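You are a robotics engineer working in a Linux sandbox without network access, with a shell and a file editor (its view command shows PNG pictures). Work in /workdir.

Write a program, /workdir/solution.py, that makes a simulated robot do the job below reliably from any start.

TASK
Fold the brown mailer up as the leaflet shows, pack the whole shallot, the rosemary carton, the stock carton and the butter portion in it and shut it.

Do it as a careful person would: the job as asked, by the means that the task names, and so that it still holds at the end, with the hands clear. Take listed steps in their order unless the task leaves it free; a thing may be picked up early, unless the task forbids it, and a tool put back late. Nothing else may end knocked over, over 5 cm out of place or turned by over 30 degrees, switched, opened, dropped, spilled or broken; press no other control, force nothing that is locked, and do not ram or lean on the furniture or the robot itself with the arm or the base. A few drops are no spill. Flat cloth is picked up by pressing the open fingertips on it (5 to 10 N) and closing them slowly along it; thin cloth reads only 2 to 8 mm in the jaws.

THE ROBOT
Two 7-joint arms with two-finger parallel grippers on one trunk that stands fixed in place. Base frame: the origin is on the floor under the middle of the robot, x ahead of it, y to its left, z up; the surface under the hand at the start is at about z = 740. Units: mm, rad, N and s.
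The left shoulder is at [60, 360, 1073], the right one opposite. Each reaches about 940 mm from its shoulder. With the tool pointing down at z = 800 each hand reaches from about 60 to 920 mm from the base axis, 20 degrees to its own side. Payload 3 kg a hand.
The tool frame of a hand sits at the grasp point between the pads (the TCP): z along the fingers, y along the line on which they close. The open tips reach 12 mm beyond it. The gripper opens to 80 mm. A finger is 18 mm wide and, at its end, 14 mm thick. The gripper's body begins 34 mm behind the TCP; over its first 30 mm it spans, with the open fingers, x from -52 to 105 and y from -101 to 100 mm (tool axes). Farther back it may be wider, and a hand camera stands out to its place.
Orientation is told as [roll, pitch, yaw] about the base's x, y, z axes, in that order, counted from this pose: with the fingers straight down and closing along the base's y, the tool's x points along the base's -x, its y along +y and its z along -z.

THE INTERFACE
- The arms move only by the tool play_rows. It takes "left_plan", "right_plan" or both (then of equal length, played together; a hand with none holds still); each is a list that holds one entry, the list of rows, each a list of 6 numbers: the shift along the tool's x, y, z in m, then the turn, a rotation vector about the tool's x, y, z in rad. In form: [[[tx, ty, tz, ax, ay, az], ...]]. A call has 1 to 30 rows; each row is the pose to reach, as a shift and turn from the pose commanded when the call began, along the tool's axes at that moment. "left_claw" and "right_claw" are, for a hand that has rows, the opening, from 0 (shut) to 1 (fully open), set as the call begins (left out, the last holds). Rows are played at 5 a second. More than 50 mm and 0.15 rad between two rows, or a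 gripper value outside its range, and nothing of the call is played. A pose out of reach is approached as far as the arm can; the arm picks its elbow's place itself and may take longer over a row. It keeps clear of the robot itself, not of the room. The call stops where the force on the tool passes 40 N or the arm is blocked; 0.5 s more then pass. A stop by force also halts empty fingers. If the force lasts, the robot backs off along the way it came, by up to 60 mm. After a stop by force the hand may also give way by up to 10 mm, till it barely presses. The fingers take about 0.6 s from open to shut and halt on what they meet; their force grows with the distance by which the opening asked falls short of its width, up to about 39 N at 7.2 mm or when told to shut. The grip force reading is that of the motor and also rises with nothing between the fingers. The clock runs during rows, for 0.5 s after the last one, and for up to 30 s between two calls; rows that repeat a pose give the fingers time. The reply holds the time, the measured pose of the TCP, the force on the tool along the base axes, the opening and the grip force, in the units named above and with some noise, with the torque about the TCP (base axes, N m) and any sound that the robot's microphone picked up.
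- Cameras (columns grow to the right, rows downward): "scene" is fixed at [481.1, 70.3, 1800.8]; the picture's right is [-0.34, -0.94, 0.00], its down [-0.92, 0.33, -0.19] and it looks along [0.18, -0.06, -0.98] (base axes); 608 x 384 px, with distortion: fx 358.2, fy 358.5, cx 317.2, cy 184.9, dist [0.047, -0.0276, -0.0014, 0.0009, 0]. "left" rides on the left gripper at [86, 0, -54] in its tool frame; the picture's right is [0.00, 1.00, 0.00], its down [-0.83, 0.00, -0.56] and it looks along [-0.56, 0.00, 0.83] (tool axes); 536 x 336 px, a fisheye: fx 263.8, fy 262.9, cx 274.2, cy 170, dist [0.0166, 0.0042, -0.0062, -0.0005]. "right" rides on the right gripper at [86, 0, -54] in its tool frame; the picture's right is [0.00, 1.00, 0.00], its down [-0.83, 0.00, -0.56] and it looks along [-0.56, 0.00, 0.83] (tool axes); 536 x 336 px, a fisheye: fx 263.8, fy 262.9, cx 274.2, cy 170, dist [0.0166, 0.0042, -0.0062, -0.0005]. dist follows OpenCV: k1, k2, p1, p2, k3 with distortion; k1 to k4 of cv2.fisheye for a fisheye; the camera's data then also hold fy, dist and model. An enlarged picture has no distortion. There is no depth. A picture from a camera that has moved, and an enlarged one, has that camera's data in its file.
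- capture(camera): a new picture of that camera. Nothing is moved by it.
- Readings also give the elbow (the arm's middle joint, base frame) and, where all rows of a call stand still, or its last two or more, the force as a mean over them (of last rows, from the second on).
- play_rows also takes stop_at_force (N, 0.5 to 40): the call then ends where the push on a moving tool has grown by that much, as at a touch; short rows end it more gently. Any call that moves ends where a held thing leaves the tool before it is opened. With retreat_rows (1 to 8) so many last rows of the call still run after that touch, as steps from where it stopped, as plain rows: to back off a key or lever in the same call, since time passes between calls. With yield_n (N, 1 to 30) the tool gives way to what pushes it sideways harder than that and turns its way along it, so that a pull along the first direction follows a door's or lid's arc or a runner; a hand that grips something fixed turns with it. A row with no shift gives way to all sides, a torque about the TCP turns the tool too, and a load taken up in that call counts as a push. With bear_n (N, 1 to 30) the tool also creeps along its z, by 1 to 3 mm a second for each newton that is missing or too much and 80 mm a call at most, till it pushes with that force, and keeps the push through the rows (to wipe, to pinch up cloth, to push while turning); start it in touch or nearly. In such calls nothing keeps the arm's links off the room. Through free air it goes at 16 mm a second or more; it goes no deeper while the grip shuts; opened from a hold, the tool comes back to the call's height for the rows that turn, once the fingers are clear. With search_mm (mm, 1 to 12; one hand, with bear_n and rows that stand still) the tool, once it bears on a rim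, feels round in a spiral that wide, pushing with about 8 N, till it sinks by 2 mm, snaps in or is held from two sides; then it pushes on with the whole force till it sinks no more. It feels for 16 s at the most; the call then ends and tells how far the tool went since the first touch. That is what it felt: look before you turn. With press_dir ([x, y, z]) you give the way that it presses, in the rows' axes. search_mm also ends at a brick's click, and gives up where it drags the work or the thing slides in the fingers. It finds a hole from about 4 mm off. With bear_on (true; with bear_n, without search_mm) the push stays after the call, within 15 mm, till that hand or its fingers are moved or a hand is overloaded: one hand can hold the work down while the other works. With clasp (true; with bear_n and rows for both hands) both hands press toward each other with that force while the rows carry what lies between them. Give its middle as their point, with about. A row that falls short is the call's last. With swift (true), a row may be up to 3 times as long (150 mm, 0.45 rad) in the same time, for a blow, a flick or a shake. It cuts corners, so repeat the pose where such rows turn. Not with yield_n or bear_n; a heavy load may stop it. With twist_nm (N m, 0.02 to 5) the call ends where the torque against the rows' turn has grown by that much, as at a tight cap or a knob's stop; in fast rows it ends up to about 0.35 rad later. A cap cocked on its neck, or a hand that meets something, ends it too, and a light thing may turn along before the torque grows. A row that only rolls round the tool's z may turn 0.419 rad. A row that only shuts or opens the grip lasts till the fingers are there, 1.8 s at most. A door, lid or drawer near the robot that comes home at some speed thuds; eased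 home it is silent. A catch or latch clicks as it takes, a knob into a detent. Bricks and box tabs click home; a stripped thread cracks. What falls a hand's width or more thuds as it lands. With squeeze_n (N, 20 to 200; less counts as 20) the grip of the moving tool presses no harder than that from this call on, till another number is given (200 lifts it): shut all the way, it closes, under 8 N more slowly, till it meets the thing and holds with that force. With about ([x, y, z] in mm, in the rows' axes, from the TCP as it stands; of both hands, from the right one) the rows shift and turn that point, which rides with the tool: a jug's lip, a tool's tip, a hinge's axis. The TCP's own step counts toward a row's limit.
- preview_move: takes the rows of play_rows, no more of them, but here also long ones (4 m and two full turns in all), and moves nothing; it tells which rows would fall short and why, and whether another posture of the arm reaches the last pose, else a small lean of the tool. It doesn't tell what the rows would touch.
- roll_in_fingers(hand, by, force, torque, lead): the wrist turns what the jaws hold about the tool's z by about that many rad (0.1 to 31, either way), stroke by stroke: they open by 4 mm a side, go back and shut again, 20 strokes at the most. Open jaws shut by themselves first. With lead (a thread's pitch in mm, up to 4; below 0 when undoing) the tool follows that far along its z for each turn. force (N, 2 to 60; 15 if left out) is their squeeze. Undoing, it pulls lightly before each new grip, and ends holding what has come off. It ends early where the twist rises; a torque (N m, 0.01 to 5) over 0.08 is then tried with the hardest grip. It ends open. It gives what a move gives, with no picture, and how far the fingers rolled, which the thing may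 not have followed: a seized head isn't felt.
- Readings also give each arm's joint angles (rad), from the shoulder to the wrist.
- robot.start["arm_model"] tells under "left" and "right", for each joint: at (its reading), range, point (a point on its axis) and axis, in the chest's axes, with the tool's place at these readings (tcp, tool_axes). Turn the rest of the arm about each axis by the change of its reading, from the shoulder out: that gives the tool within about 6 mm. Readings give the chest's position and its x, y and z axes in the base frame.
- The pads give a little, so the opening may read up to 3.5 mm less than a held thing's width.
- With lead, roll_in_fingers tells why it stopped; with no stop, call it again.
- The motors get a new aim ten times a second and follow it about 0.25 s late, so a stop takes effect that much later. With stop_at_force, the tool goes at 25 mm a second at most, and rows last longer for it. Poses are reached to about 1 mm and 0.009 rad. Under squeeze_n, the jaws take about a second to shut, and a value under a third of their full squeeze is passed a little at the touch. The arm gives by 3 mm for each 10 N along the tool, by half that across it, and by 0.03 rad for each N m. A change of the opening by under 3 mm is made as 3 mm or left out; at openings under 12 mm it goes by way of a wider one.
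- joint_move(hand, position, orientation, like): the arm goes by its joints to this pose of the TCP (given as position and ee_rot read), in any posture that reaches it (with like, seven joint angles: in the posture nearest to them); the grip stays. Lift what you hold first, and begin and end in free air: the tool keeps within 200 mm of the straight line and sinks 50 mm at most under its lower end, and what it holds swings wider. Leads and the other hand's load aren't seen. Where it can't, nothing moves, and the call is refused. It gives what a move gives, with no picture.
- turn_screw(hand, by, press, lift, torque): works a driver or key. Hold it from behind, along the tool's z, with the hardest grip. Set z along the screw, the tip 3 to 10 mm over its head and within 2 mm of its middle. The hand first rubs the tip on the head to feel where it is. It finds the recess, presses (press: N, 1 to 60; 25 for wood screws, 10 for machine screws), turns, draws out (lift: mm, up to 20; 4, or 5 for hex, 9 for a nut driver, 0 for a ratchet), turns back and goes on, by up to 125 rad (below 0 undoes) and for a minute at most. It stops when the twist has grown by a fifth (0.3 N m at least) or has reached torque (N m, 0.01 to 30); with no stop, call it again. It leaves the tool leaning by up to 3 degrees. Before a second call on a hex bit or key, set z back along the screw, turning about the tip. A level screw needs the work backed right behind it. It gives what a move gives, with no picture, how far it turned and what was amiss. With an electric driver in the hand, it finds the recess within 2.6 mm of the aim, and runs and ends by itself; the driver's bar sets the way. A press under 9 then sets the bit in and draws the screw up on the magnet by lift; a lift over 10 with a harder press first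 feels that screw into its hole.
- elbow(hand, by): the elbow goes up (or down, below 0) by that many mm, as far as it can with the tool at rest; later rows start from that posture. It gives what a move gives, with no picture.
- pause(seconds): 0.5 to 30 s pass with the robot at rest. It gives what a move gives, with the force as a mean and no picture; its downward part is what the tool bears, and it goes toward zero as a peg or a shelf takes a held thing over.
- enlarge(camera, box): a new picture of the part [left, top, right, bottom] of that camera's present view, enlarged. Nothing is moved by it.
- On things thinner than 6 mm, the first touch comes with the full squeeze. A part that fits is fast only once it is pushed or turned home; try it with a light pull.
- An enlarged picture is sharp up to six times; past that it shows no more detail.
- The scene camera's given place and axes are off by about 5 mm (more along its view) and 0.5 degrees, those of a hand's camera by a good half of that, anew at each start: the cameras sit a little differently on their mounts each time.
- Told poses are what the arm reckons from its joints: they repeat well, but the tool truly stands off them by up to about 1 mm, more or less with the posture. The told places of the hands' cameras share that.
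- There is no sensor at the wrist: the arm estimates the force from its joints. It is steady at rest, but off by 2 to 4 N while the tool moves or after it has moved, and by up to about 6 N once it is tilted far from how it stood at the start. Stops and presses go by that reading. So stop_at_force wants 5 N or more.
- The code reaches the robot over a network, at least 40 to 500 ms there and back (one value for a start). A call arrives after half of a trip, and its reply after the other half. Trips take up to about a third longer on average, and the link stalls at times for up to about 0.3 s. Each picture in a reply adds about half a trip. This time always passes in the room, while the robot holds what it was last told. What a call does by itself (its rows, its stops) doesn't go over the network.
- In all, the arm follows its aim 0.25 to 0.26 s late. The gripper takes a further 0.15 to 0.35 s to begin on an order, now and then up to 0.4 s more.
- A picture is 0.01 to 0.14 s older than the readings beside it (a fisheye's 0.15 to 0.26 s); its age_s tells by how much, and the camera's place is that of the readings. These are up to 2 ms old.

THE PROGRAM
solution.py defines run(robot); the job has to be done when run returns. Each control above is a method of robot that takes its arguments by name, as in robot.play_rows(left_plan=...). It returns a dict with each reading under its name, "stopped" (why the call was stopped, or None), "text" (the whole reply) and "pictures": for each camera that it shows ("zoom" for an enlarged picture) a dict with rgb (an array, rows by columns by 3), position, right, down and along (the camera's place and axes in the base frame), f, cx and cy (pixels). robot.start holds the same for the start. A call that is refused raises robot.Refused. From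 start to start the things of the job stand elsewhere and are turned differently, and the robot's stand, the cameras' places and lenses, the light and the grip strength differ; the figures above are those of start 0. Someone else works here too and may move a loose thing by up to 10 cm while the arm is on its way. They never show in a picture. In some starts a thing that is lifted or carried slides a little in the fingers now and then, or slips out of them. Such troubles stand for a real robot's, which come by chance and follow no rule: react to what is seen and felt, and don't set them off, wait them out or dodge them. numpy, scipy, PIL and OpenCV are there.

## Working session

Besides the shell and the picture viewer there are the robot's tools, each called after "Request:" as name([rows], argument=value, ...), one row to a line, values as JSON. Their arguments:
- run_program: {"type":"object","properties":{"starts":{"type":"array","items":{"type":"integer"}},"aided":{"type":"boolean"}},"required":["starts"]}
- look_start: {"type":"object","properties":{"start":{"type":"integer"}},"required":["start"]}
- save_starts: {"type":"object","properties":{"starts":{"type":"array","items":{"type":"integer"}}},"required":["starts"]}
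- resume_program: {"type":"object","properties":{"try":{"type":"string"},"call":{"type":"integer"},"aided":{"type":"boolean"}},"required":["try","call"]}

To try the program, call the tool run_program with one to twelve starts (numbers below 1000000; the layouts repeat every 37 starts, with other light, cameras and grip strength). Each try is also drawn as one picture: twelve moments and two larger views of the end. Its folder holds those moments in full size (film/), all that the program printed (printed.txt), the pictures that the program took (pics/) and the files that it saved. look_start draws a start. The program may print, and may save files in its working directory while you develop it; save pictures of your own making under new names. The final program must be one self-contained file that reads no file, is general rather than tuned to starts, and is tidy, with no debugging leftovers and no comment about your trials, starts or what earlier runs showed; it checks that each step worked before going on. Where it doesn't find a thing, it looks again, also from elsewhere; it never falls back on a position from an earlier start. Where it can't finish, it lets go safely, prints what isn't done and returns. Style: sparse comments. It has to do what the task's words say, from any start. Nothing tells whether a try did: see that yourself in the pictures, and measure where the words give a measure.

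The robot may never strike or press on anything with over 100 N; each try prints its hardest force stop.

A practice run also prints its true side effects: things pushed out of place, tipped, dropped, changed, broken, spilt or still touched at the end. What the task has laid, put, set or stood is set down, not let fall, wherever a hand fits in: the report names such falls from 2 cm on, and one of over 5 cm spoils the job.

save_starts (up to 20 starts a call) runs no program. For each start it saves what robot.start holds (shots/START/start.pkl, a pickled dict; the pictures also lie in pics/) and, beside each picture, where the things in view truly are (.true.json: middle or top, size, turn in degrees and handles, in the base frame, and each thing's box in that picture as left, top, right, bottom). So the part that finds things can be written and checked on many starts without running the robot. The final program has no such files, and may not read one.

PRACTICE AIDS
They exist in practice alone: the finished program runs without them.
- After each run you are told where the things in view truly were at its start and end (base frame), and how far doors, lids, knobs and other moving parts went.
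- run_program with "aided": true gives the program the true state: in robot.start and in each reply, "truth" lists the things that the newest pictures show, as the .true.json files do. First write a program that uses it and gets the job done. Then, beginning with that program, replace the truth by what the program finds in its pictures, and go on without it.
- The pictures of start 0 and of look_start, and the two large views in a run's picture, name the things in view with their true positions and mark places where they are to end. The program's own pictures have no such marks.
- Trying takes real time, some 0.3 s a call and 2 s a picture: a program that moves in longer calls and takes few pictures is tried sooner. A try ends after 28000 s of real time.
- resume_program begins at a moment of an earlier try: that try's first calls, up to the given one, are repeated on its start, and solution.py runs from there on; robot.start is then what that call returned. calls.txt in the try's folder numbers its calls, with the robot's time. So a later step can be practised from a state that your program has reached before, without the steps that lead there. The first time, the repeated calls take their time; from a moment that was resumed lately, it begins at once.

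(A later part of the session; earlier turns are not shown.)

```bash
cd /workdir; ls; ls dev runs; cat dev/lib.py; cat dev/aid.py; cat dev/mk.sh dev/last.sh
```

```text
__pycache__
dev
pics
runs
shots
solution.py
start0
view
dev:
aid.py
e1.py
e2.py
e3.py
last.sh
lib.py
mk.sh
montage.py
pics.py
util.py

runs:
003_start0
004_start0
005_start35
006_start35
007_start35
008_start35
009_start35
010_start35
011_start35
012_start5
013_start5
014_start5
015_start5
016_start5
import numpy as np, cv2
from scipy.spatial.transform import Rotation as Rot
R0 = np.diag([-1.0, 1.0, -1.0])
def rotv(v): return Rot.from_rotvec(np.asarray(v,float)).as_matrix()
def logv(R): return Rot.from_matrix(R).as_rotvec()
def Rx(a): return rotv([np.radians(a),0,0])
def Ry(a): return rotv([0,np.radians(a),0])
def Rz(a): return rotv([0,0,np.radians(a)])
def pose(p,R=np.eye(3)):
    T=np.eye(4); T[:3,:3]=R; T[:3,3]=p; return T
inv=np.linalg.inv
def blend(A,B,t):
    return pose(A[:3,3]+(B[:3,3]-A[:3,3])*t, A[:3,:3]@rotv(logv(A[:3,:3].T@B[:3,:3])*t))
NEUTRAL={'left':-np.pi/2,'right':np.pi/2}
def split(h,T):
    Q=T[:3,:3]@R0; z=Q[:,2]; ax=np.array([-z[1],z[0],0.0]); n=np.linalg.norm(ax)
    sw=ax/n*np.arctan2(n,z[2]) if n>1e-9 else ax*0
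    W=rotv(-sw)@Q; yaw=np.arctan2(W[1,0],W[0,0])
    return np.r_[T[:3,3],sw[:2],(yaw-NEUTRAL[h]+np.pi)%(2*np.pi)-np.pi+NEUTRAL[h]]
def join(x): return pose(x[:3],rotv([x[3],x[4],0])@rotv([0,0,x[5]])@R0)
def gap(A,B): return np.linalg.norm(A[:3,3]-B[:3,3]), np.linalg.norm(logv(A[:3,:3].T@B[:3,:3]))
def notes(r): return ' / '.join(l for l in r['text'].split('\n') if not l.startswith(('left_','right_','time','chest')) and 'joints allow' not in l)
class Bot:
    def __init__(s,robot):
        s.robot=robot; s.r=dict(robot.start); s.cmd={h:s.at(h) for h in ('left','right')}; s.n=0
    def at(s,h): return pose(s.r[h+'_position'],Rot.from_euler('xyz',s.r[h+'_ee_rot']).as_matrix()@R0)
    def force(s,h): return np.array(s.r[h+'_wrist_force'])
    def take(s,r):
        s.n+=1; s.r.update(r); return r
    def play(s,plans,claws={},**kw):
        a=dict(kw)
        for h,P in plans.items():
            I=inv(s.cmd[h]); a[h+'_plan']=[[[float(v) for v in np.r_[(I@T)[:3,3]/1000,logv((I@T)[:3,:3])]] for T in P]]
            if h in claws: a[h+'_claw']=float(claws[h])
        r=s.take(s.robot.play_rows(**a))
        for h,P in plans.items():
            d,an=gap(P[-1],s.at(h))
            if (d>12 or an>0.08) and not r['stopped'] and not kw: print('SHORT',h,round(d),round(an,2),notes(r)); d=99
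            s.cmd[h]=s.at(h) if r['stopped'] or d>12 or 'bear_n' in kw or 'yield_n' in kw else P[-1]
        return r
    def go(s,left=None,right=None,v=45,w=0.14,claws={},hold=0,**kw):
        W={h:(P if isinstance(P,list) else [P]) for h,P in (('left',left),('right',right)) if P is not None}
        K=max(len(P) for P in W.values()); rows={h:[] for h in W}; last={h:s.cmd[h] for h in W}
        for k in range(K):
            tg={h:W[h][min(k,len(W[h])-1)] for h in W}
            a={h:split(h,last[h]) for h in W}; d={h:split(h,tg[h])-a[h] for h in W}
            n=max(1,int(np.ceil(max(max(np.linalg.norm(x[:3])/v,(np.linalg.norm(x[3:5])+abs(x[5]))/w) for x in d.values())-1e-6)))
            for h in W: rows[h]+=[join(a[h]+d[h]*(i+1)/n) for i in range(n)]
            last=tg
        for h in W: rows[h]+=[rows[h][-1]]*hold
        N=len(rows[h])
        for i in range(0,N,30):
            r=s.play({h:rows[h][i:i+30] for h in W},claws if i==0 else {},**kw)
            if r['stopped']: break
        return r
    def claw(s,h,c,n=4,**kw): return s.play({h:[s.cmd[h]]*n},{h:c},**kw)
    def pic(s,c): s.n+=1; return s.robot.capture(camera=c)['pictures'][c]
    def zoom(s,c,box): s.n+=1; return s.robot.enlarge(camera=c,box=[int(v) for v in box])['pictures']['zoom']
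    def truth(s): return {t['name']:t for t in s.r.get('truth',[])}
    def show(s,h,tag=''):
        print(s.n,tag,h,s.r[h+'_position'],'F',s.r[h+'_wrist_force'],'T',s.r[h+'_torque'],'w',s.r[h+'_grip_width'],s.r['stopped'] or '')
def down(p,yaw=0,pitch=0,roll=0): return pose(p,Rz(yaw)@Ry(pitch)@Rx(roll)@R0)
SHORT={'front wall':'F','back wall':'B','lid':'lid','tuck flap':'tuck','left front ear':'LFe','right front ear':'RFe','left back ear':'LBe','right back ear':'RBe','left outer wall':'LO','right outer wall':'RO','left wall top':'LT','right wall top':'RT','left inner wall':'LI','right inner wall':'RI','left lid wing':'LW','right lid wing':'RW'}
def angles(b):
    t=b.truth(); m=t.get('brown mailer',{})
    return ' '.join(f"{v}={t['brown mailer '+k]['now']:.0f}" for k,v in SHORT.items() if 'brown mailer '+k in t and abs(t['brown mailer '+k]['now'])>0.5)+f" | {m.get('centre')} {m.get('yaw')} {m.get('tilt')}"
def true_frame(b):
    t=b.truth(); m=t['brown mailer']; c=np.array(m['centre'],float); a=m['yaw']
    loc={'left outer wall':(-108.2,0),'right outer wall':(108.2,0),'front wall':(0,-69),'back wall':(0,69)}
    for k,l in (('left inner wall',(-178,0)),('right inner wall',(178,0)),('lid',(0,132.2)),('tuck flap',(0,266.6))):
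        if 'brown mailer '+k in t and abs(t['brown mailer '+k]['pivot'][2]-741.6)<1.5: loc[k]=l
    A=[(0,0)];B=[c[:2]]
    for k,l in loc.items():
        if 'brown mailer '+k in t: A.append(l); B.append(t['brown mailer '+k]['pivot'][:2])
    A=np.array(A,float);B=np.array(B,float)
    if len(A)>2:
        a0=A-A.mean(0); b0=B-B.mean(0); a=np.degrees(np.arctan2((a0[:,0]*b0[:,1]-a0[:,1]*b0[:,0]).sum(),(a0*b0).sum()))
        c[:2]=B.mean(0)-Rz(a)[:2,:2]@A.mean(0)
    return pose([c[0],c[1],740],Rz(a))
def st(b,h,tag='',M=None):
    p=np.array(b.r[h+'_position']); F=b.force(h)
    if M is not None: p=(inv(M)@np.r_[p,1])[:3]; F=M[:3,:3].T@F
    snd=notes(b.r).replace("the force on the tool changed by as much as was asked; the commanded pose now lies on the row's line, as far along as the tool got",'touch')
    print(b.n,tag,h[0],np.round(p,1).tolist(),'F',np.round(F,1).tolist(),'w',b.r[h+'_grip_width'],angles(b),snd)
def tip(M,u,v,z,cam=0,lu=0,lv=0,at=(0,0,12)):
    R=M[:3,:3]@rotv(np.radians([-lv,lu,0]))@Rz(180+cam)@R0
    return pose((M@[u,v,z,1])[:3]-R@np.array(at,float),R)
import builtins
_LOG=open('log.txt','w',buffering=1)
def print(*a): builtins.print(*a,file=_LOG)
def c_(a): return np.cos(np.radians(a))
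def s_(a): return np.sin(np.radians(a))
def press(b,h,T,n=20):
    up=pose([0,0,10])@T; b.go(**{h:up})
    b.go(**{h:pose([0,0,-5])@T},v=2,stop_at_force=6)
    return b.play({h:[b.cmd[h]]*3},bear_n=n,bear_on=True,press_dir=[float(x) for x in b.cmd[h][:3,:3].T@[0,0,-1]])
def _box(x0,x1,y0,y1,z0,z1): return np.array([[x0,y0,z0],[x1,y1,z1]],float)
HANDBOX=[_box(-24,24,-104,104,-115,-34),_box(-52,-28,-16,16,-85,-44),_box(76,113,-16,16,-85,-48),_box(24,80,-8,8,-100,-68),_box(-45,45,-45,45,-260,-105),_box(-30,30,-92,92,-165,-115),_box(-10,10,-60,60,-34,12)]
_PTS=np.concatenate([np.stack(np.meshgrid(*[np.linspace(B[0,i],B[1,i],max(2,int((B[1,i]-B[0,i])/14))) for i in range(3)]),-1).reshape(-1,3) for B in HANDBOX])
def hand_gap(A,B):
    d=1e9
    for T in (inv(A)@B,inv(B)@A):
        P=_PTS@T[:3,:3].T+T[:3,3]
        for X in HANDBOX: d=min(d,np.linalg.norm(np.maximum(0,np.maximum(X[0]-P,P-X[1])),axis=1).min())
    return d
_play=Bot.play
def _checked(s,plans,claws={},**kw):
    n=len(next(iter(plans.values())))
    g=min(hand_gap(*[plans[h][i] if h in plans else s.cmd[h] for h in ('left','right')]) for i in list(range(0,n,3))+[n-1])
    if g<15: print('GAP',round(g))
    r=_play(s,plans,claws,**kw)
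    if 'would meet' in r['text'] or (r['stopped'] and 'stop_at_force' not in kw): print('ABORT',s.n,notes(r)[:200]); raise Quit
    return r
Bot.play=_checked
class Quit(Exception): pass
def run(robot):
    b=Bot(robot)
    try: main(b)
    except Quit: b.pic('scene'); b.pic('left'); b.pic('right')
#!/bin/bash
cd /workdir; cat dev/lib.py "$@" > solution.py; python3 -m py_compile solution.py
#!/bin/bash
d=$(ls -d /workdir/runs/* | tail -1); echo $d; cat $d/log.txt | cut -c1-${1:-170}
```

```bash
cd /workdir; cat dev/e2.py; cat dev/e3.py; cat dev/util.py; cat dev/pics.py; cat shots/35/pics/*scene.true.json | head -c 5000; ls shots/35 shots/35/pics
```

```text
def main(b):
    M=true_frame(b); robot=b.robot
    A=(-9,0,12); U=-30
    b.go(left=tip(M,U,-160,120,-90),right=tip(M,U,35,120,90,0,30),claws={'left':0,'right':1})
    press(b,'right',tip(M,U,35,3.2,90,0,30,(9,0,12)),27); st(b,'right','bear',M)
    T=lambda v,z,l=0: tip(M,U,v,z,-90,0,-l,at=A)
    b.go(left=T(-137,3),hold=1); b.go(left=T(-137,0),hold=2)
    b.go(left=T(-129,0),v=2,hold=2); st(b,'left','edge',M)
    for a0 in (0,10,20,30):
        b.go(left=[T(-69-(60-min(a,6)*0.3)*c_(a),63*s_(a)) for a in range(a0+2,a0+11,2)],hold=2); st(b,'left',f'a{a0+10}',M)
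    b.go(left=T(-145,35),v=10,hold=2); st(b,'left','away',M)
    def W(a,e=10):
        if a<90: return T(-69-63*c_(a)-1.6*s_(a),max(2,1.6+63*s_(a)-1.6*c_(a)-e),a/5)
        return T(-69-(63-e)*c_(a)-1.6*s_(a),1.6+(63-e)*s_(a)-1.6*c_(a),18)
    now=lambda: b.truth()['brown mailer front wall']['now']
    for tg,wait in ((60,0),(90,0),(90,25),(110,0),(125,0),(135,0)):
        a0=now(); p=W(a0)
        b.go(left=[pose(M[:3,:3]@[0,-8,0])@p,p],v=15)
        al=np.linspace(a0,tg,13)
        b.go(left=[W(a) for a in al[1:]],hold=3); st(b,'left',f'to{tg}',M)
        if wait: b.take(robot.pause(seconds=wait)); st(b,'left','held',M)
        b.go(left=[W(a) for a in np.linspace(tg,tg-30,7)]+[pose(M[:3,:3]@[0,-20,0])@W(tg-30)],hold=3); st(b,'left','free',M)
    b.take(robot.pause(seconds=30)); st(b,'left','later',M)
def main(b):
    M=true_frame(b); robot=b.robot; U=-30
    b.go(left=tip(M,U,-160,120,0),right=tip(M,U,30,120,90,0,25),claws={'left':0,'right':1})
    press(b,'right',tip(M,U,30,3.2,90,0,25,(9,0,12)),22)
    now=lambda: b.truth()['brown mailer front wall']['now']
    for name,cam,lv,A,cl,z0 in (('x',-90,0,(-9,0,12),0,0),('xlow',-90,0,(-9,0,12),0,-1),('yout',0,0,(0,-13.5,12),0,0)):
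        for push in (1.5,3.5):
          out=[]
          for sp in (0.75,1.5,2.2,3,6,2.2,1.5):
            M=true_frame(b)
            T=lambda v,z: tip(M,U,v,z,cam,0,lv,at=A)
            b.go(left=[T(-140,15),T(-136,3),T(-136,z0)],v=8,hold=1,claws={'left':cl})
            b.go(left=T(-132+push,z0),v=2,hold=1); f=(M[:3,:3].T@b.force('left'))[1]; zz=b.r['left_position'][2]-752
            b.go(left=[T(-132+push+z*z/126+min(z,6)*0.3,z0+z) for z in np.arange(sp,12.1,sp)],hold=1)
            out.append(f"{sp}:f{f:.0f},z{zz:.1f},a{now():.1f}/{b.r['left_position'][2]-752:.1f}")
            b.go(left=T(-140,15),v=10)
          print(name,push,*out)
import numpy as np, cv2, json, pickle, glob
from PIL import Image
def project(c, P):
    P=np.asarray(P,float); d=P-np.asarray(c['position'])
    x=d@np.asarray(c['right']); y=d@np.asarray(c['down']); z=d@np.asarray(c['along'])
    m=c.get('model'); f=c['f']; fy=c.get('fy',f)
    if m=='fisheye':
        r=np.hypot(x,y); th=np.arctan2(r,z); k=c['dist']; t2=th*th
        s=th*(1+t2*(k[0]+t2*(k[1]+t2*(k[2]+t2*k[3]))))/np.maximum(r,1e-9)
        u,v=x*s,y*s
    else:
        z=np.maximum(z,1e-6); u,v=x/z,y/z
        if m=='radial':
            k1,k2,p1,p2,k3=c['dist']; r2=np.minimum(u*u+v*v,2.0); s=1+r2*(k1+r2*(k2+r2*k3))
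            u,v=u*s+2*p1*u*v+p2*(r2+2*u*u), v*s+p1*(r2+2*v*v)+2*p2*u*v
    return np.stack([f*u+c['cx'],fy*v+c['cy']],-1)
def loadpic(path):
    c=json.load(open(path.replace('.png','.json'))); c['rgb']=np.array(Image.open(path).convert('RGB')); return c
def truth(i):
    d={}
    for c in ['scene','left','right']:
        for t in json.load(open(f'/workdir/shots/{i}/pics/000_{c}.true.json'))['things']: d[t['name']]=t
    return d
def topview(c,x0,x1,y0,y1,res,z=743):
    X,Y=np.meshgrid(np.arange(x1,x0,-res),np.arange(y1,y0,-res),indexing='ij')
    uv=project(c,np.stack([X,Y,np.full_like(X,z,dtype=float)],-1)).astype(np.float32)
    return cv2.remap(c['rgb'],uv[...,0],uv[...,1],cv2.INTER_CUBIC)
import sys; sys.path.insert(0,'/workdir/dev')
from util import *; from montage import *
import os
d=sorted(glob.glob('/workdir/runs/*'))[-1]
a=sys.argv[1:]
if a and a[0].startswith('r'): d=glob.glob('/workdir/runs/'+a.pop(0)[1:]+'*')[0]
L=[p for p in sorted(glob.glob(d+'/pics/*.png')) if not os.path.basename(p).startswith('000')]
cols=int(a[0]) if a else 3; sc=float(a[1]) if len(a)>1 else 1.0
if len(a)>2: L=eval('L'+a[2]) if ':' in a[2] else [L[i] for i in eval(a[2])]
ims=[]
for p in L:
    c=loadpic(p); im=c['rgb']
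    if c['down'][2]>0.1: im=im[::-1,::-1]
    ims.append(np.clip(im*min(2.0,230/np.percentile(im,98)),0,255).astype(np.uint8))
montage(ims,cols,'/workdir/view/a.png',sc,[os.path.basename(p) for p in L]); print(len(L))
{"time_s": 0.0, "things": [{"name": "brown mailer", "centre": [523.0, -19.0, 741.0], "size": [216.0, 138.0, 3.0], "yaw": -89.0, "tilt": 0, "foot_top_z": [740.0, 743.0], "box": [289, 168, 363, 216]}, {"name": "whole shallot", "centre": [686.0, 180.0, 755.0], "size": [54.0, 34.0, 31.0], "yaw": 126.0, "tilt": 0, "foot_top_z": [740.0, 771.0]}, {"name": "brown mailer inside", "top": [527.0, -19.0, 743.0], "size": [172.0, 111.0], "yaw": -89.0}, {"name": "rosemary carton", "centre": [636.0, 339.0, 751.0], "size": [120.0, 45.0, 22.0], "yaw": -113.0, "tilt": 0, "foot_top_z": [740.0, 762.0]}, {"name": "stock carton", "centre": [701.0, -329.0, 751.0], "size": [88.0, 34.0, 22.0], "yaw": 156.0, "tilt": 0, "foot_top_z": [740.0, 762.0], "box": [421, 125, 443, 148]}, {"name": "butter portion", "centre": [441.0, -314.0, 751.0], "size": [75.0, 38.0, 22.0], "yaw": 73.0, "tilt": 0, "foot_top_z": [740.0, 762.0], "box": [411, 215, 438, 236]}, {"name": "brown mailer left back ear", "centre": [619.0, 120.0, 741.0], "handles": [[614.0, 145.0, 741.0]], "moves": "turns", "axis": [1.0, 0.02, 0.0], "pivot": [621.0, 89.0, 741.0], "now": 0.0, "shut_open": [90.0, 0.0], "box": [272, 149, 293, 168]}, {"name": "brown mailer left inner wall", "centre": [518.0, 190.0, 741.0], "handles": [[517.0, 214.0, 741.0]], "moves": "turns", "axis": [1.0, 0.02, 0.0], "pivot": [518.0, 159.0, 741.0], "now": 0.0, "shut_open": [90.0, 0.0], "box": [244, 168, 268, 211]}, {"name": "brown mailer left wall top", "centre": [519.0, 156.0, 741.0], "moves": "turns", "axis": [1.0, 0.02, 0.0], "pivot": [519.0, 153.0, 741.0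], "now": 0.0, "shut_open": [90.0, 0.0], "box": [266, 168, 271, 211]}, {"name": "brown mailer left outer wall", "centre": [519.0, 121.0, 741.0], "moves": "turns", "axis": [1.0, 0.02, 0.0], "pivot": [520.0, 90.0, 741.0], "now": 0.0, "shut_open": [90.0, 0.0], "box": [268, 167, 292, 214]}, {"name": "brown mailer left lid wing", "centre": [721.0, 107.0, 741.0], "handles": [[736.0, 130.0, 741.0]], "moves": "turns", "axis": [1.0, 0.02, 0.0], "pivot": [718.0, 83.0, 741.0], "now": 0.0, "shut_open": [90.0, 0.0], "box": [281, 109, 298, 148]}, {"name": "brown mailer right inner wall", "centre": [528.0, -228.0, 741.0], "handles": [[528.0, -251.0, 741.0]], "moves": "turns", "axis": [-1.0, -0.02, 0.0], "pivot": [527.0, -197.0, 741.0], "now": 0.0, "shut_open": [90.0, 0.0], "box": [386, 172, 407, 216]}, {"name": "brown mailer right wall top", "centre": [527.0, -194.0, 741.0], "moves": "turns", "axis": [-1.0, -0.02, 0.0], "pivot": [527.0, -190.0, 741.0], "now": 0.0, "shut_open": [90.0, 0.0], "box": [383, 172, 386, 216]}, {"name": "brown mailer right outer wall", "centre": [526.0, -159.0, 741.0], "moves": "turns", "axis": [-1.0, -0.02, 0.0], "pivot": [525.0, -127.0, 741.0], "now": 0.0, "shut_open": [90.0, 0.0], "box": [362, 171, 383, 218]}, {"name": "brown mailer back wall", "centre": [623.0, -16.0, 741.0], "moves": "turns", "axis": [0.02, -1.0, 0.0], "pivot": [592.0, -17.0, 741.0], "now": -0.0, "shut_open": [90.0, 0.0], "box": [292, 148, 362, 171]}, {"name": "brown mailer right back ear", "centre": [625.0, -152.0, 741.0], "handles": [[622.0, -178.0, 741.0]], "moves": "turns", "axis": [-1.0, -0.02, 0.0], "pivot": [627.0, -121.0, 741.0], "now": 0.0, "shut_open": [90.0, 0.0], "box": [362, 152, 383, 171]}]}shots/35:
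pics
start.pkl

shots/35/pics:
000_left.json
000_left.png
000_left.true.json
000_right.json
000_right.png
000_right.true.json
000_scene.json
000_scene.png
000_scene.true.json
```

View /workdir/start0/pics/000_scene.png

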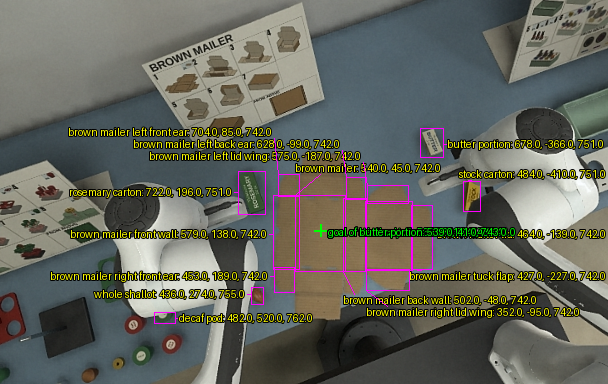

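```bash
cd /workdir; ls view pics runs/016_start5 runs/016_start5/* | head -80; cat runs/016_start5/log.txt; cat runs/015_start5/log.txt; cat runs/013_start5/log.txt; cat runs/012_start5/log.txt
```

```text
runs/016_start5/calls.txt
runs/016_start5/film.png
runs/016_start5/log.txt
runs/016_start5/printed.txt
runs/016_start5/solution.py

pics:

runs/016_start5:
calls.txt
film
film.png
log.txt
pics
printed.txt
solution.py

runs/016_start5/film:
00_0s.png
01_0s.png
02_6s.png
03_6s.png
04_11s.png
05_11s.png
06_18s.png
07_18s.png
08_18s.png
09_18s.png
10_19s.png
11_19s.png

runs/016_start5/pics:
000_left.json
000_left.png
000_right.json
000_right.png
000_scene.json
000_scene.png
012_scene.json
012_scene.png
013_left.json
013_left.png
014_right.json
014_right.png

view:
a.png
m0.png
m1.png
4 bear r [-30.7, 33.5, 18.3] F [7.6, 1.8, 25.5] w 79.8  | [613.0, 9.0, 741.0] -172.0 0 
7 edge l [-29.8, -141.3, 12.1] F [1.6, -7.8, 3.0] w 0.0  | [614.0, 9.0, 741.0] -172.0 0 
ABORT 8 stops so far: 1, the hardest at 40 N / stopped in row 7 (right hand): the force on the tool passed its limit at 40 N (the readings are from after the stop); the commanded pose is now the measured one
x 1.5 0.75:f-3,z0.3,a8.7/11.3 1.5:f-3,z0.5,a9.1/11.3 2.2:f-3,z0.4,a8.1/9.9 3:f-4,z0.3,a8.9/10.7 6:f-4,z0.2,a9.5/11.3 2.2:f-2,z0.6,a8.4/10.2 1.5:f-3,z0.6,a8.8/11.1
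x 3.5 0.75:f-6,z0.2,a9.1/10.5 1.5:f-8,z0.2,a9.3/10.7 2.2:f-7,z0.2,a8.6/10.2 3:f-8,z0.4,a9.4/10.9 6:f-6,z0.5,a9.2/10.9 2.2:f-7,z0.3,a8.3/9.5 1.5:f-7,z0.2,a9.1/10.5
xlow 1.5 0.75:f-3,z0.0,a7.3/9.0 1.5:f-5,z0.0,a7.5/9.0 2.2:f-6,z0.1,a7.0/8.2 3:f-5,z0.0,a8.1/9.6 6:f-5,z0.0,a8.0/9.2 2.2:f-4,z0.0,a7.1/8.0 1.5:f-5,z0.0,a7.9/9.5
xlow 3.5 0.75:f-9,z-0.1,a8.0/9.0 1.5:f-10,z-0.1,a7.3/8.2 2.2:f-7,z0.1,a6.7/7.6 3:f-11,z0.1,a7.5/8.5 6:f-7,z0.1,a7.7/8.7 2.2:f-6,z0.0,a6.2/7.2 1.5:f-8,z0.0,a7.6/8.5
yout 1.5 0.75:f-4,z0.0,a8.8/9.9 1.5:f-5,z0.2,a8.9/10.2 2.2:f-5,z0.1,a8.4/9.3 3:f-4,z0.3,a9.3/10.4 6:f-4,z0.2,a9.2/10.3 2.2:f-4,z0.3,a8.0/9.1 1.5:f-4,z0.1,a9.0/10.0
yout 3.5 0.75:f-7,z0.3,a8.7/9.9 1.5:f-9,z0.3,a8.9/10.0 2.2:f-8,z0.2,a8.0/8.9 3:f-7,z0.3,a8.7/9.7 6:f-8,z0.1,a8.6/9.7 2.2:f-9,z0.3,a8.1/9.0 1.5:f-5,z0.1,a8.7/9.8
4 bear r [-30.6, 15.7, 18.0] F [5.2, 0.2, 21.0] w 79.6  | [613.0, 9.0, 741.0] -172.0 0 
7 edge l [-29.3, -141.2, 12.2] F [-0.6, -4.6, 0.2] w 0.0  | [613.0, 9.0, 741.0] -172.0 0 
8 a20 l [-29.5, -132.7, 33.9] F [0.1, 1.3, -0.4] w 0.0  | [614.0, 8.0, 741.0] -172.0 0 
9 a40 l [-29.7, -122.9, 52.6] F [-1.3, 1.5, -1.3] w 0.0  | [614.0, 8.0, 741.0] -172.0 0 
10 away l [-29.5, -153.7, 47.1] F [-0.5, 1.0, 0.5] w 0.0  | [614.0, 8.0, 741.0] -172.0 0 
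12 to60 l [-29.5, -112.4, 56.5] F [-0.0, 1.3, -0.5] w 0.0  | [614.0, 8.0, 741.0] -172.0 0 
13 free l [-29.5, -153.7, 33.6] F [0.3, 0.7, 0.7] w 0.0  | [614.0, 8.0, 741.0] -172.0 0 
15 to90 l [-29.4, -81.6, 65.1] F [-0.9, 0.8, 1.1] w 0.0  | [614.0, 9.0, 741.0] -172.0 0 
16 free l [-29.6, -132.2, 56.4] F [-0.1, 2.7, 0.9] w 0.0  | [614.0, 9.0, 741.0] -172.0 0 
18 to90 l [-30.1, -81.4, 65.2] F [-0.9, 0.8, 1.1] w 0.0  | [614.0, 9.0, 741.0] -172.0 0 
19 held l [-30.1, -81.3, 65.2] F [-0.9, 0.9, 1.0] w 0.0  | [614.0, 9.0, 741.0] -172.0 0 
20 free l [-29.8, -131.7, 56.0] F [-0.4, 4.1, -0.5] w 0.0  | [614.0, 9.0, 741.0] -172.0 0 
GAP 14
22 to110 l [-29.7, -62.9, 62.4] F [0.2, 1.2, 0.5] w 0.0  | [615.0, 9.0, 741.0] -172.0 0 
GAP 14
23 free l [-29.7, -111.8, 63.4] F [-0.1, 1.5, 1.3] w 0.0  | [615.0, 9.0, 741.0] -172.0 0 
GAP 0
25 to125 l [-29.3, -50.7, 56.4] F [-1.3, 0.4, 0.8] w 0.0  | [615.0, 9.0, 741.0] -172.0 0 
GAP 0
26 free l [-30.1, -96.0, 65.2] F [0.1, 3.1, 1.2] w 0.0  | [615.0, 9.0, 741.0] -172.0 0 
GAP 0
28 to140 l [-31.5, -43.6, 54.1] F [5.0, -11.9, 13.2] w 0.0  | [615.0, 9.0, 741.0] -172.0 0 
GAP 0
29 free l [-30.1, -82.6, 62.4] F [-1.0, 2.9, 0.0] w 0.0  | [615.0, 9.0, 741.0] -172.0 0 
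30 later l [-30.1, -82.6, 62.4] F [-0.8, 2.8, 0.0] w 0.0  | [615.0, 9.0, 741.0] -172.0 0 
4 bear r [-30.2, 8.5, 17.9] F [6.8, 1.6, 20.6] w 80.0  | [613.0, 9.0, 741.0] -172.0 0 
6 down l [-30.1, -151.3, 12.2] F [0.3, 0.5, -0.2] w 0.0  | [613.0, 9.0, 741.0] -172.0 0 
7 edge l [-29.2, -145.6, 12.3] F [1.4, -1.8, 0.5] w 0.0  | [614.0, 9.0, 741.0] -172.0 0 
8 a10 l [-29.4, -144.7, 21.2] F [0.6, -5.3, -3.2] w 0.0 F=8 | [614.0, 9.0, 741.0] -172.0 0 
9 a20 l [-29.7, -142.0, 32.0] F [-1.1, -6.1, -3.3] w 0.0 F=18 | [614.0, 9.0, 741.0] -172.0 0 
10 a30 l [-30.0, -137.7, 42.2] F [-1.6, -6.7, -2.7] w 0.0 F=28 | [614.0, 9.0, 741.0] -172.0 0 
11 a40 l [-29.8, -131.8, 51.9] F [-0.4, -6.8, -0.3] w 0.0 F=39 | [614.0, 9.0, 741.0] -172.0 0 
12 away l [-29.7, -159.2, 46.8] F [0.2, 2.0, -0.6] w 0.0 F=15 | [614.0, 9.0, 741.0] -172.0 0 
14 to60 l [-29.5, -139.8, 33.4] F [0.3, -0.5, -3.1] w 0.0 F=25 | [614.0, 9.0, 741.0] -172.0 0 
15 to60 l [-29.8, -131.2, 46.6] F [0.9, -4.2, -4.0] w 0.0 F=39 | [614.0, 9.0, 741.0] -172.0 0 
16 to60 l [-29.9, -118.8, 58.3] F [1.5, -5.7, 2.0] w 0.0 F=55 | [614.0, 9.0, 741.0] -172.0 0 
17 free l [-30.0, -154.7, 18.8] F [0.6, 1.2, -0.1] w 0.0 F=19 | [614.0, 9.0, 741.0] -172.0 0 
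19 to90 l [-29.6, -132.1, 45.7] F [1.0, -3.0, 0.6] w 0.0 F=38 | [614.0, 9.0, 741.0] -172.0 0 
20 to90 l [-30.1, -114.3, 60.8] F [-0.2, -9.3, 0.5] w 0.0 F=59 | [615.0, 8.0, 741.0] -172.0 0 
SHORT left 16 0.01 
21 to90 l [-33.0, -99.9, 64.4] F [-0.7, -26.5, -0.1] w 0.0 F=65 | [619.0, 0.0, 741.0] -172.0 0 
SHORT left 42 0.01 left hand out of reach, approached as far as the arm can: row 1 (row 1: the arm would meet the other arm; short by 16.0 mm and 0.017 rad)
22 free l [-33.0, -99.9, 64.4] F [-0.7, -26.4, -0.1] w 0.0 F=65 | [619.0, 0.0, 741.0] -172.0 0 left hand out of reach, approached as far as the arm can: row 1 (row 1: the arm would meet the other arm; short by 16.0 mm and 0.017 rad)
24 to90 l [-29.6, -101.2, 65.5] F [0.5, -26.3, 4.2] w 0.0 F=64 | [618.0, 1.0, 741.0] -172.0 0 
25 to90 l [-29.7, -101.0, 65.6] F [-1.4, -26.1, 3.1] w 0.0 F=65 | [618.0, 1.0, 741.0] -172.0 0 left hand out of reach, approached as far as the arm can: row 2 (row 2: the arm would meet the other arm; short by 4.0 mm and 0.0 rad)
SHORT left 17 0.0 left hand out of reach, approached as far as the arm can: row 2 (row 2: the arm would meet the other arm; short by 5.0 mm and 0.0 rad)
26 to90 l [-29.7, -100.9, 65.6] F [-1.4, -25.8, 2.8] w 0.0 F=65 | [618.0, 1.0, 741.0] -172.0 0 left hand out of reach, approached as far as the arm can: row 2 (row 2: the arm would meet the other arm; short by 5.0 mm and 0.0 rad)
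27 held l [-29.6, -100.6, 65.1] F [-2.0, -24.0, 1.6] w 0.0 F=65 | [619.0, 1.0, 741.0] -172.0 0 
SHORT left 42 0.01 left hand out of reach, approached as far as the arm can: row 1 (row 1: the arm would meet the other arm; short by 17.0 mm and 0.0 rad)
28 free l [-29.6, -100.5, 65.1] F [-2.1, -23.9, 1.4] w 0.0 F=65 | [619.0, 1.0, 741.0] -172.0 0 left hand out of reach, approached as far as the arm can: row 1 (row 1: the arm would meet the other arm; short by 17.0 mm and 0.0 rad)
30 to110 l [-29.4, -101.5, 64.9] F [2.6, -26.1, 5.7] w 0.0 F=64 | [619.0, 1.0, 741.0] -172.0 0 left hand out of reach, approached as far as the arm can: row 4 (row 4: the arm would meet the other arm; short by 7.0 mm and 0.0 rad)
SHORT left 22 0.01 left hand out of reach, approached as far as the arm can: row 1 (row 1: the arm would meet the other arm; short by 4.0 mm and 0.0 rad)
31 to110 l [-29.4, -101.5, 64.9] F [2.5, -25.9, 5.6] w 0.0 F=64 | [619.0, 1.0, 741.0] -172.0 0 left hand out of reach, approached as far as the arm can: row 1 (row 1: the arm would meet the other arm; short by 4.0 mm and 0.0 rad)
SHORT left 36 0.01 left hand out of reach, approached as far as the arm can: row 1 (row 1: the arm would meet the other arm; short by 26.0 mm and 0.0 rad)
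32 to110 l [-29.4, -101.4, 64.8] F [2.2, -25.8, 5.5] w 0.0 F=64 | [619.0, 1.0, 741.0] -172.0 0 left hand out of reach, approached as far as the arm can: row 1 (row 1: the arm would meet the other arm; short by 26.0 mm and 0.0 rad)
SHORT left 20 0.01 left hand out of reach, approached as far as the arm can: row 1 (row 1: the arm would meet the other arm; short by 36.0 mm and 0.017 rad)
33 free l [-29.5, -101.4, 64.8] F [2.2, -25.6, 5.4] w 0.0 F=64 | [619.0, 1.0, 741.0] -172.0 0 left hand out of reach, approached as far as the arm can: row 1 (row 1: the arm would meet the other arm; short by 36.0 mm and 0.017 rad)
35 to125 l [-30.7, -103.0, 62.1] F [-1.1, -1.4, 0.1] w 0.0 F=56 | [622.0, -6.0, 742.0] -171.0 0 left hand out of reach, approached as far as the arm can: row 3 (row 3: the arm would meet the other arm; short by 6.0 mm and 0.0 rad) / stops so far: 1, the hardest at 40 N / stopped in row 4 (right hand): the force on the tool passed its limit at 40 N (the readings are from after the stop) (hand on the other arm); the commanded pose is now the measured one
SHORT left 12 0.02 stops so far: 1, the hardest at 40 N
36 to125 l [-33.1, -82.3, 63.7] F [-1.5, -27.6, -0.2] w 0.0 F=52 B=1 | [627.0, -29.0, 743.0] -172.0 1 stops so far: 1, the hardest at 40 N
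SHORT left 29 0.02 left hand out of reach, approached as far as the arm can: row 1 (row 1: the arm would meet the other arm; short by 16.0 mm and 0.017 rad) / stops so far: 1, the hardest at 40 N
37 to125 l [-33.2, -81.7, 63.6] F [-1.8, -27.3, -0.9] w 0.0 F=52 B=1 | [627.0, -30.0, 743.0] -172.0 1 left hand out of reach, approached as far as the arm can: row 1 (row 1: the arm would meet the other arm; short by 16.0 mm and 0.017 rad) / stops so far: 1, the hardest at 40 N
SHORT left 24 0.02 left hand out of reach, approached as far as the arm can: row 1 (row 1: the arm would meet the other arm; short by 29.0 mm and 0.017 rad) / stops so far: 1, the hardest at 40 N
38 free l [-33.2, -81.7, 63.6] F [-1.8, -27.4, -0.5] w 0.0 F=52 B=1 | [627.0, -30.0, 742.0] -172.0 1 left hand out of reach, approached as far as the arm can: row 1 (row 1: the arm would meet the other arm; short by 29.0 mm and 0.017 rad) / stops so far: 1, the hardest at 40 N
SHORT left 13 0.03 stops so far: 1, the hardest at 40 N
40 to140 l [-30.7, -96.1, 64.5] F [-1.3, -5.5, -0.6] w 0.0 F=36 | [625.0, -25.0, 741.0] -173.0 0 stops so far: 1, the hardest at 40 N
SHORT left 15 0.03 left hand out of reach, approached as far as the arm can: row 4 (row 4: the arm would meet the other arm; short by 3.0 mm and 0.0 rad) / stops so far: 1, the hardest at 40 N
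41 to140 l [-34.0, -80.3, 63.1] F [-1.6, -25.3, 2.3] w 0.0 F=36 | [626.0, -27.0, 741.0] -173.0 0 left hand out of reach, approached as far as the arm can: row 4 (row 4: the arm would meet the other arm; short by 3.0 mm and 0.0 rad) / stops so far: 1, the hardest at 40 N
SHORT left 40 0.04 left hand out of reach, approached as far as the arm can: row 1 (row 1: the arm would meet the other arm; short by 22.0 mm and 0.035 rad) / stops so far: 1, the hardest at 40 N
42 to140 l [-33.7, -80.3, 63.0] F [-2.0, -24.7, 1.3] w 0.0 F=36 | [626.0, -27.0, 741.0] -173.0 0 left hand out of reach, approached as far as the arm can: row 1 (row 1: the arm would meet the other arm; short by 22.0 mm and 0.035 rad) / stops so far: 1, the hardest at 40 N
43 free l [-33.7, -80.3, 63.0] F [-2.4, -24.8, 1.2] w 0.0 F=36 | [626.0, -27.0, 741.0] -173.0 0 left hand out of reach, approached as far as the arm can: row 1 (row 1: the arm would meet the other arm; short by 40.0 mm and 0.035 rad) / stops so far: 1, the hardest at 40 N
44 later l [-33.6, -80.1, 63.3] F [-1.5, -25.7, 2.4] w 0.0 F=36 | [626.0, -27.0, 741.0] -173.0 0 stops so far: 1, the hardest at 40 N
```

```bash
cd /workdir; ls runs/003_start0/pics runs/004_start0/pics runs/005_start35/pics; cat runs/003_start0/calls.txt | head -30; cat dev/montage.py
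```

```text
runs/003_start0/pics:
000_left.json
000_left.png
000_right.json
000_right.png
000_scene.json
000_scene.png
001_zoom.json
001_zoom.png
002_zoom.json
002_zoom.png
003_zoom.json
003_zoom.png
004_zoom.json
004_zoom.png
005_zoom.json
005_zoom.png
006_zoom.json
006_zoom.png
007_zoom.json
007_zoom.png

runs/004_start0/pics:
000_left.json
000_left.png
000_right.json
000_right.png
000_scene.json
000_scene.png
002_scene.json
002_scene.png
003_zoom.json
003_zoom.png
004_zoom.json
004_zoom.png
005_zoom.json
005_zoom.png
006_zoom.json
006_zoom.png
007_zoom.json
007_zoom.png
010_left.json
010_left.png
011_zoom.json
011_zoom.png
013_left.json
013_left.png
014_zoom.json
014_zoom.png
017_left.json
017_left.png
018_zoom.json
018_zoom.png
021_left.json
021_left.png
022_zoom.json
022_zoom.png
023_right.json
023_right.png
024_scene.json
024_scene.png

runs/005_start35/pics:
000_left.json
000_left.png
000_right.json
000_right.png
000_scene.json
000_scene.png
002_zoom.json
002_zoom.png
1 0.2 s enlarge
2 0.8 s enlarge
3 1.5 s enlarge
4 2.1 s enlarge
5 2.6 s enlarge
6 3.2 s enlarge
7 3.7 s enlarge
8 5.0 s play_rows
import sys, numpy as np
from PIL import Image, ImageDraw
def montage(paths, cols, out, scale=1.0, labels=None):
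    ims=[Image.open(p).convert('RGB') if isinstance(p,str) else Image.fromarray(p) for p in paths]
    ims=[i.resize((int(i.width*scale),int(i.height*scale)),Image.LANCZOS) for i in ims]
    w=max(i.width for i in ims); h=max(i.height for i in ims)
    rows=(len(ims)+cols-1)//cols
    M=Image.new('RGB',(w*cols,h*rows))
    for k,i in enumerate(ims):
        d=ImageDraw.Draw(i); d.text((3,3),str(labels[k]) if labels else str(k),fill=(255,255,0))
        M.paste(i,((k%cols)*w,(k//cols)*h))
    M.save(out)
if __name__=='__main__':
    montage(sys.argv[4:],int(sys.argv[2]),sys.argv[1],float(sys.argv[3]),[p.split('/')[-1] for p in sys.argv[4:]])
```

```bash
cd /workdir; python3 dev/montage.py view/a.png 3 0.8 runs/003_start0/pics/00[1-7]_zoom.png runs/004_start0/pics/00[34]_zoom.png
```

```text
(no output)
```

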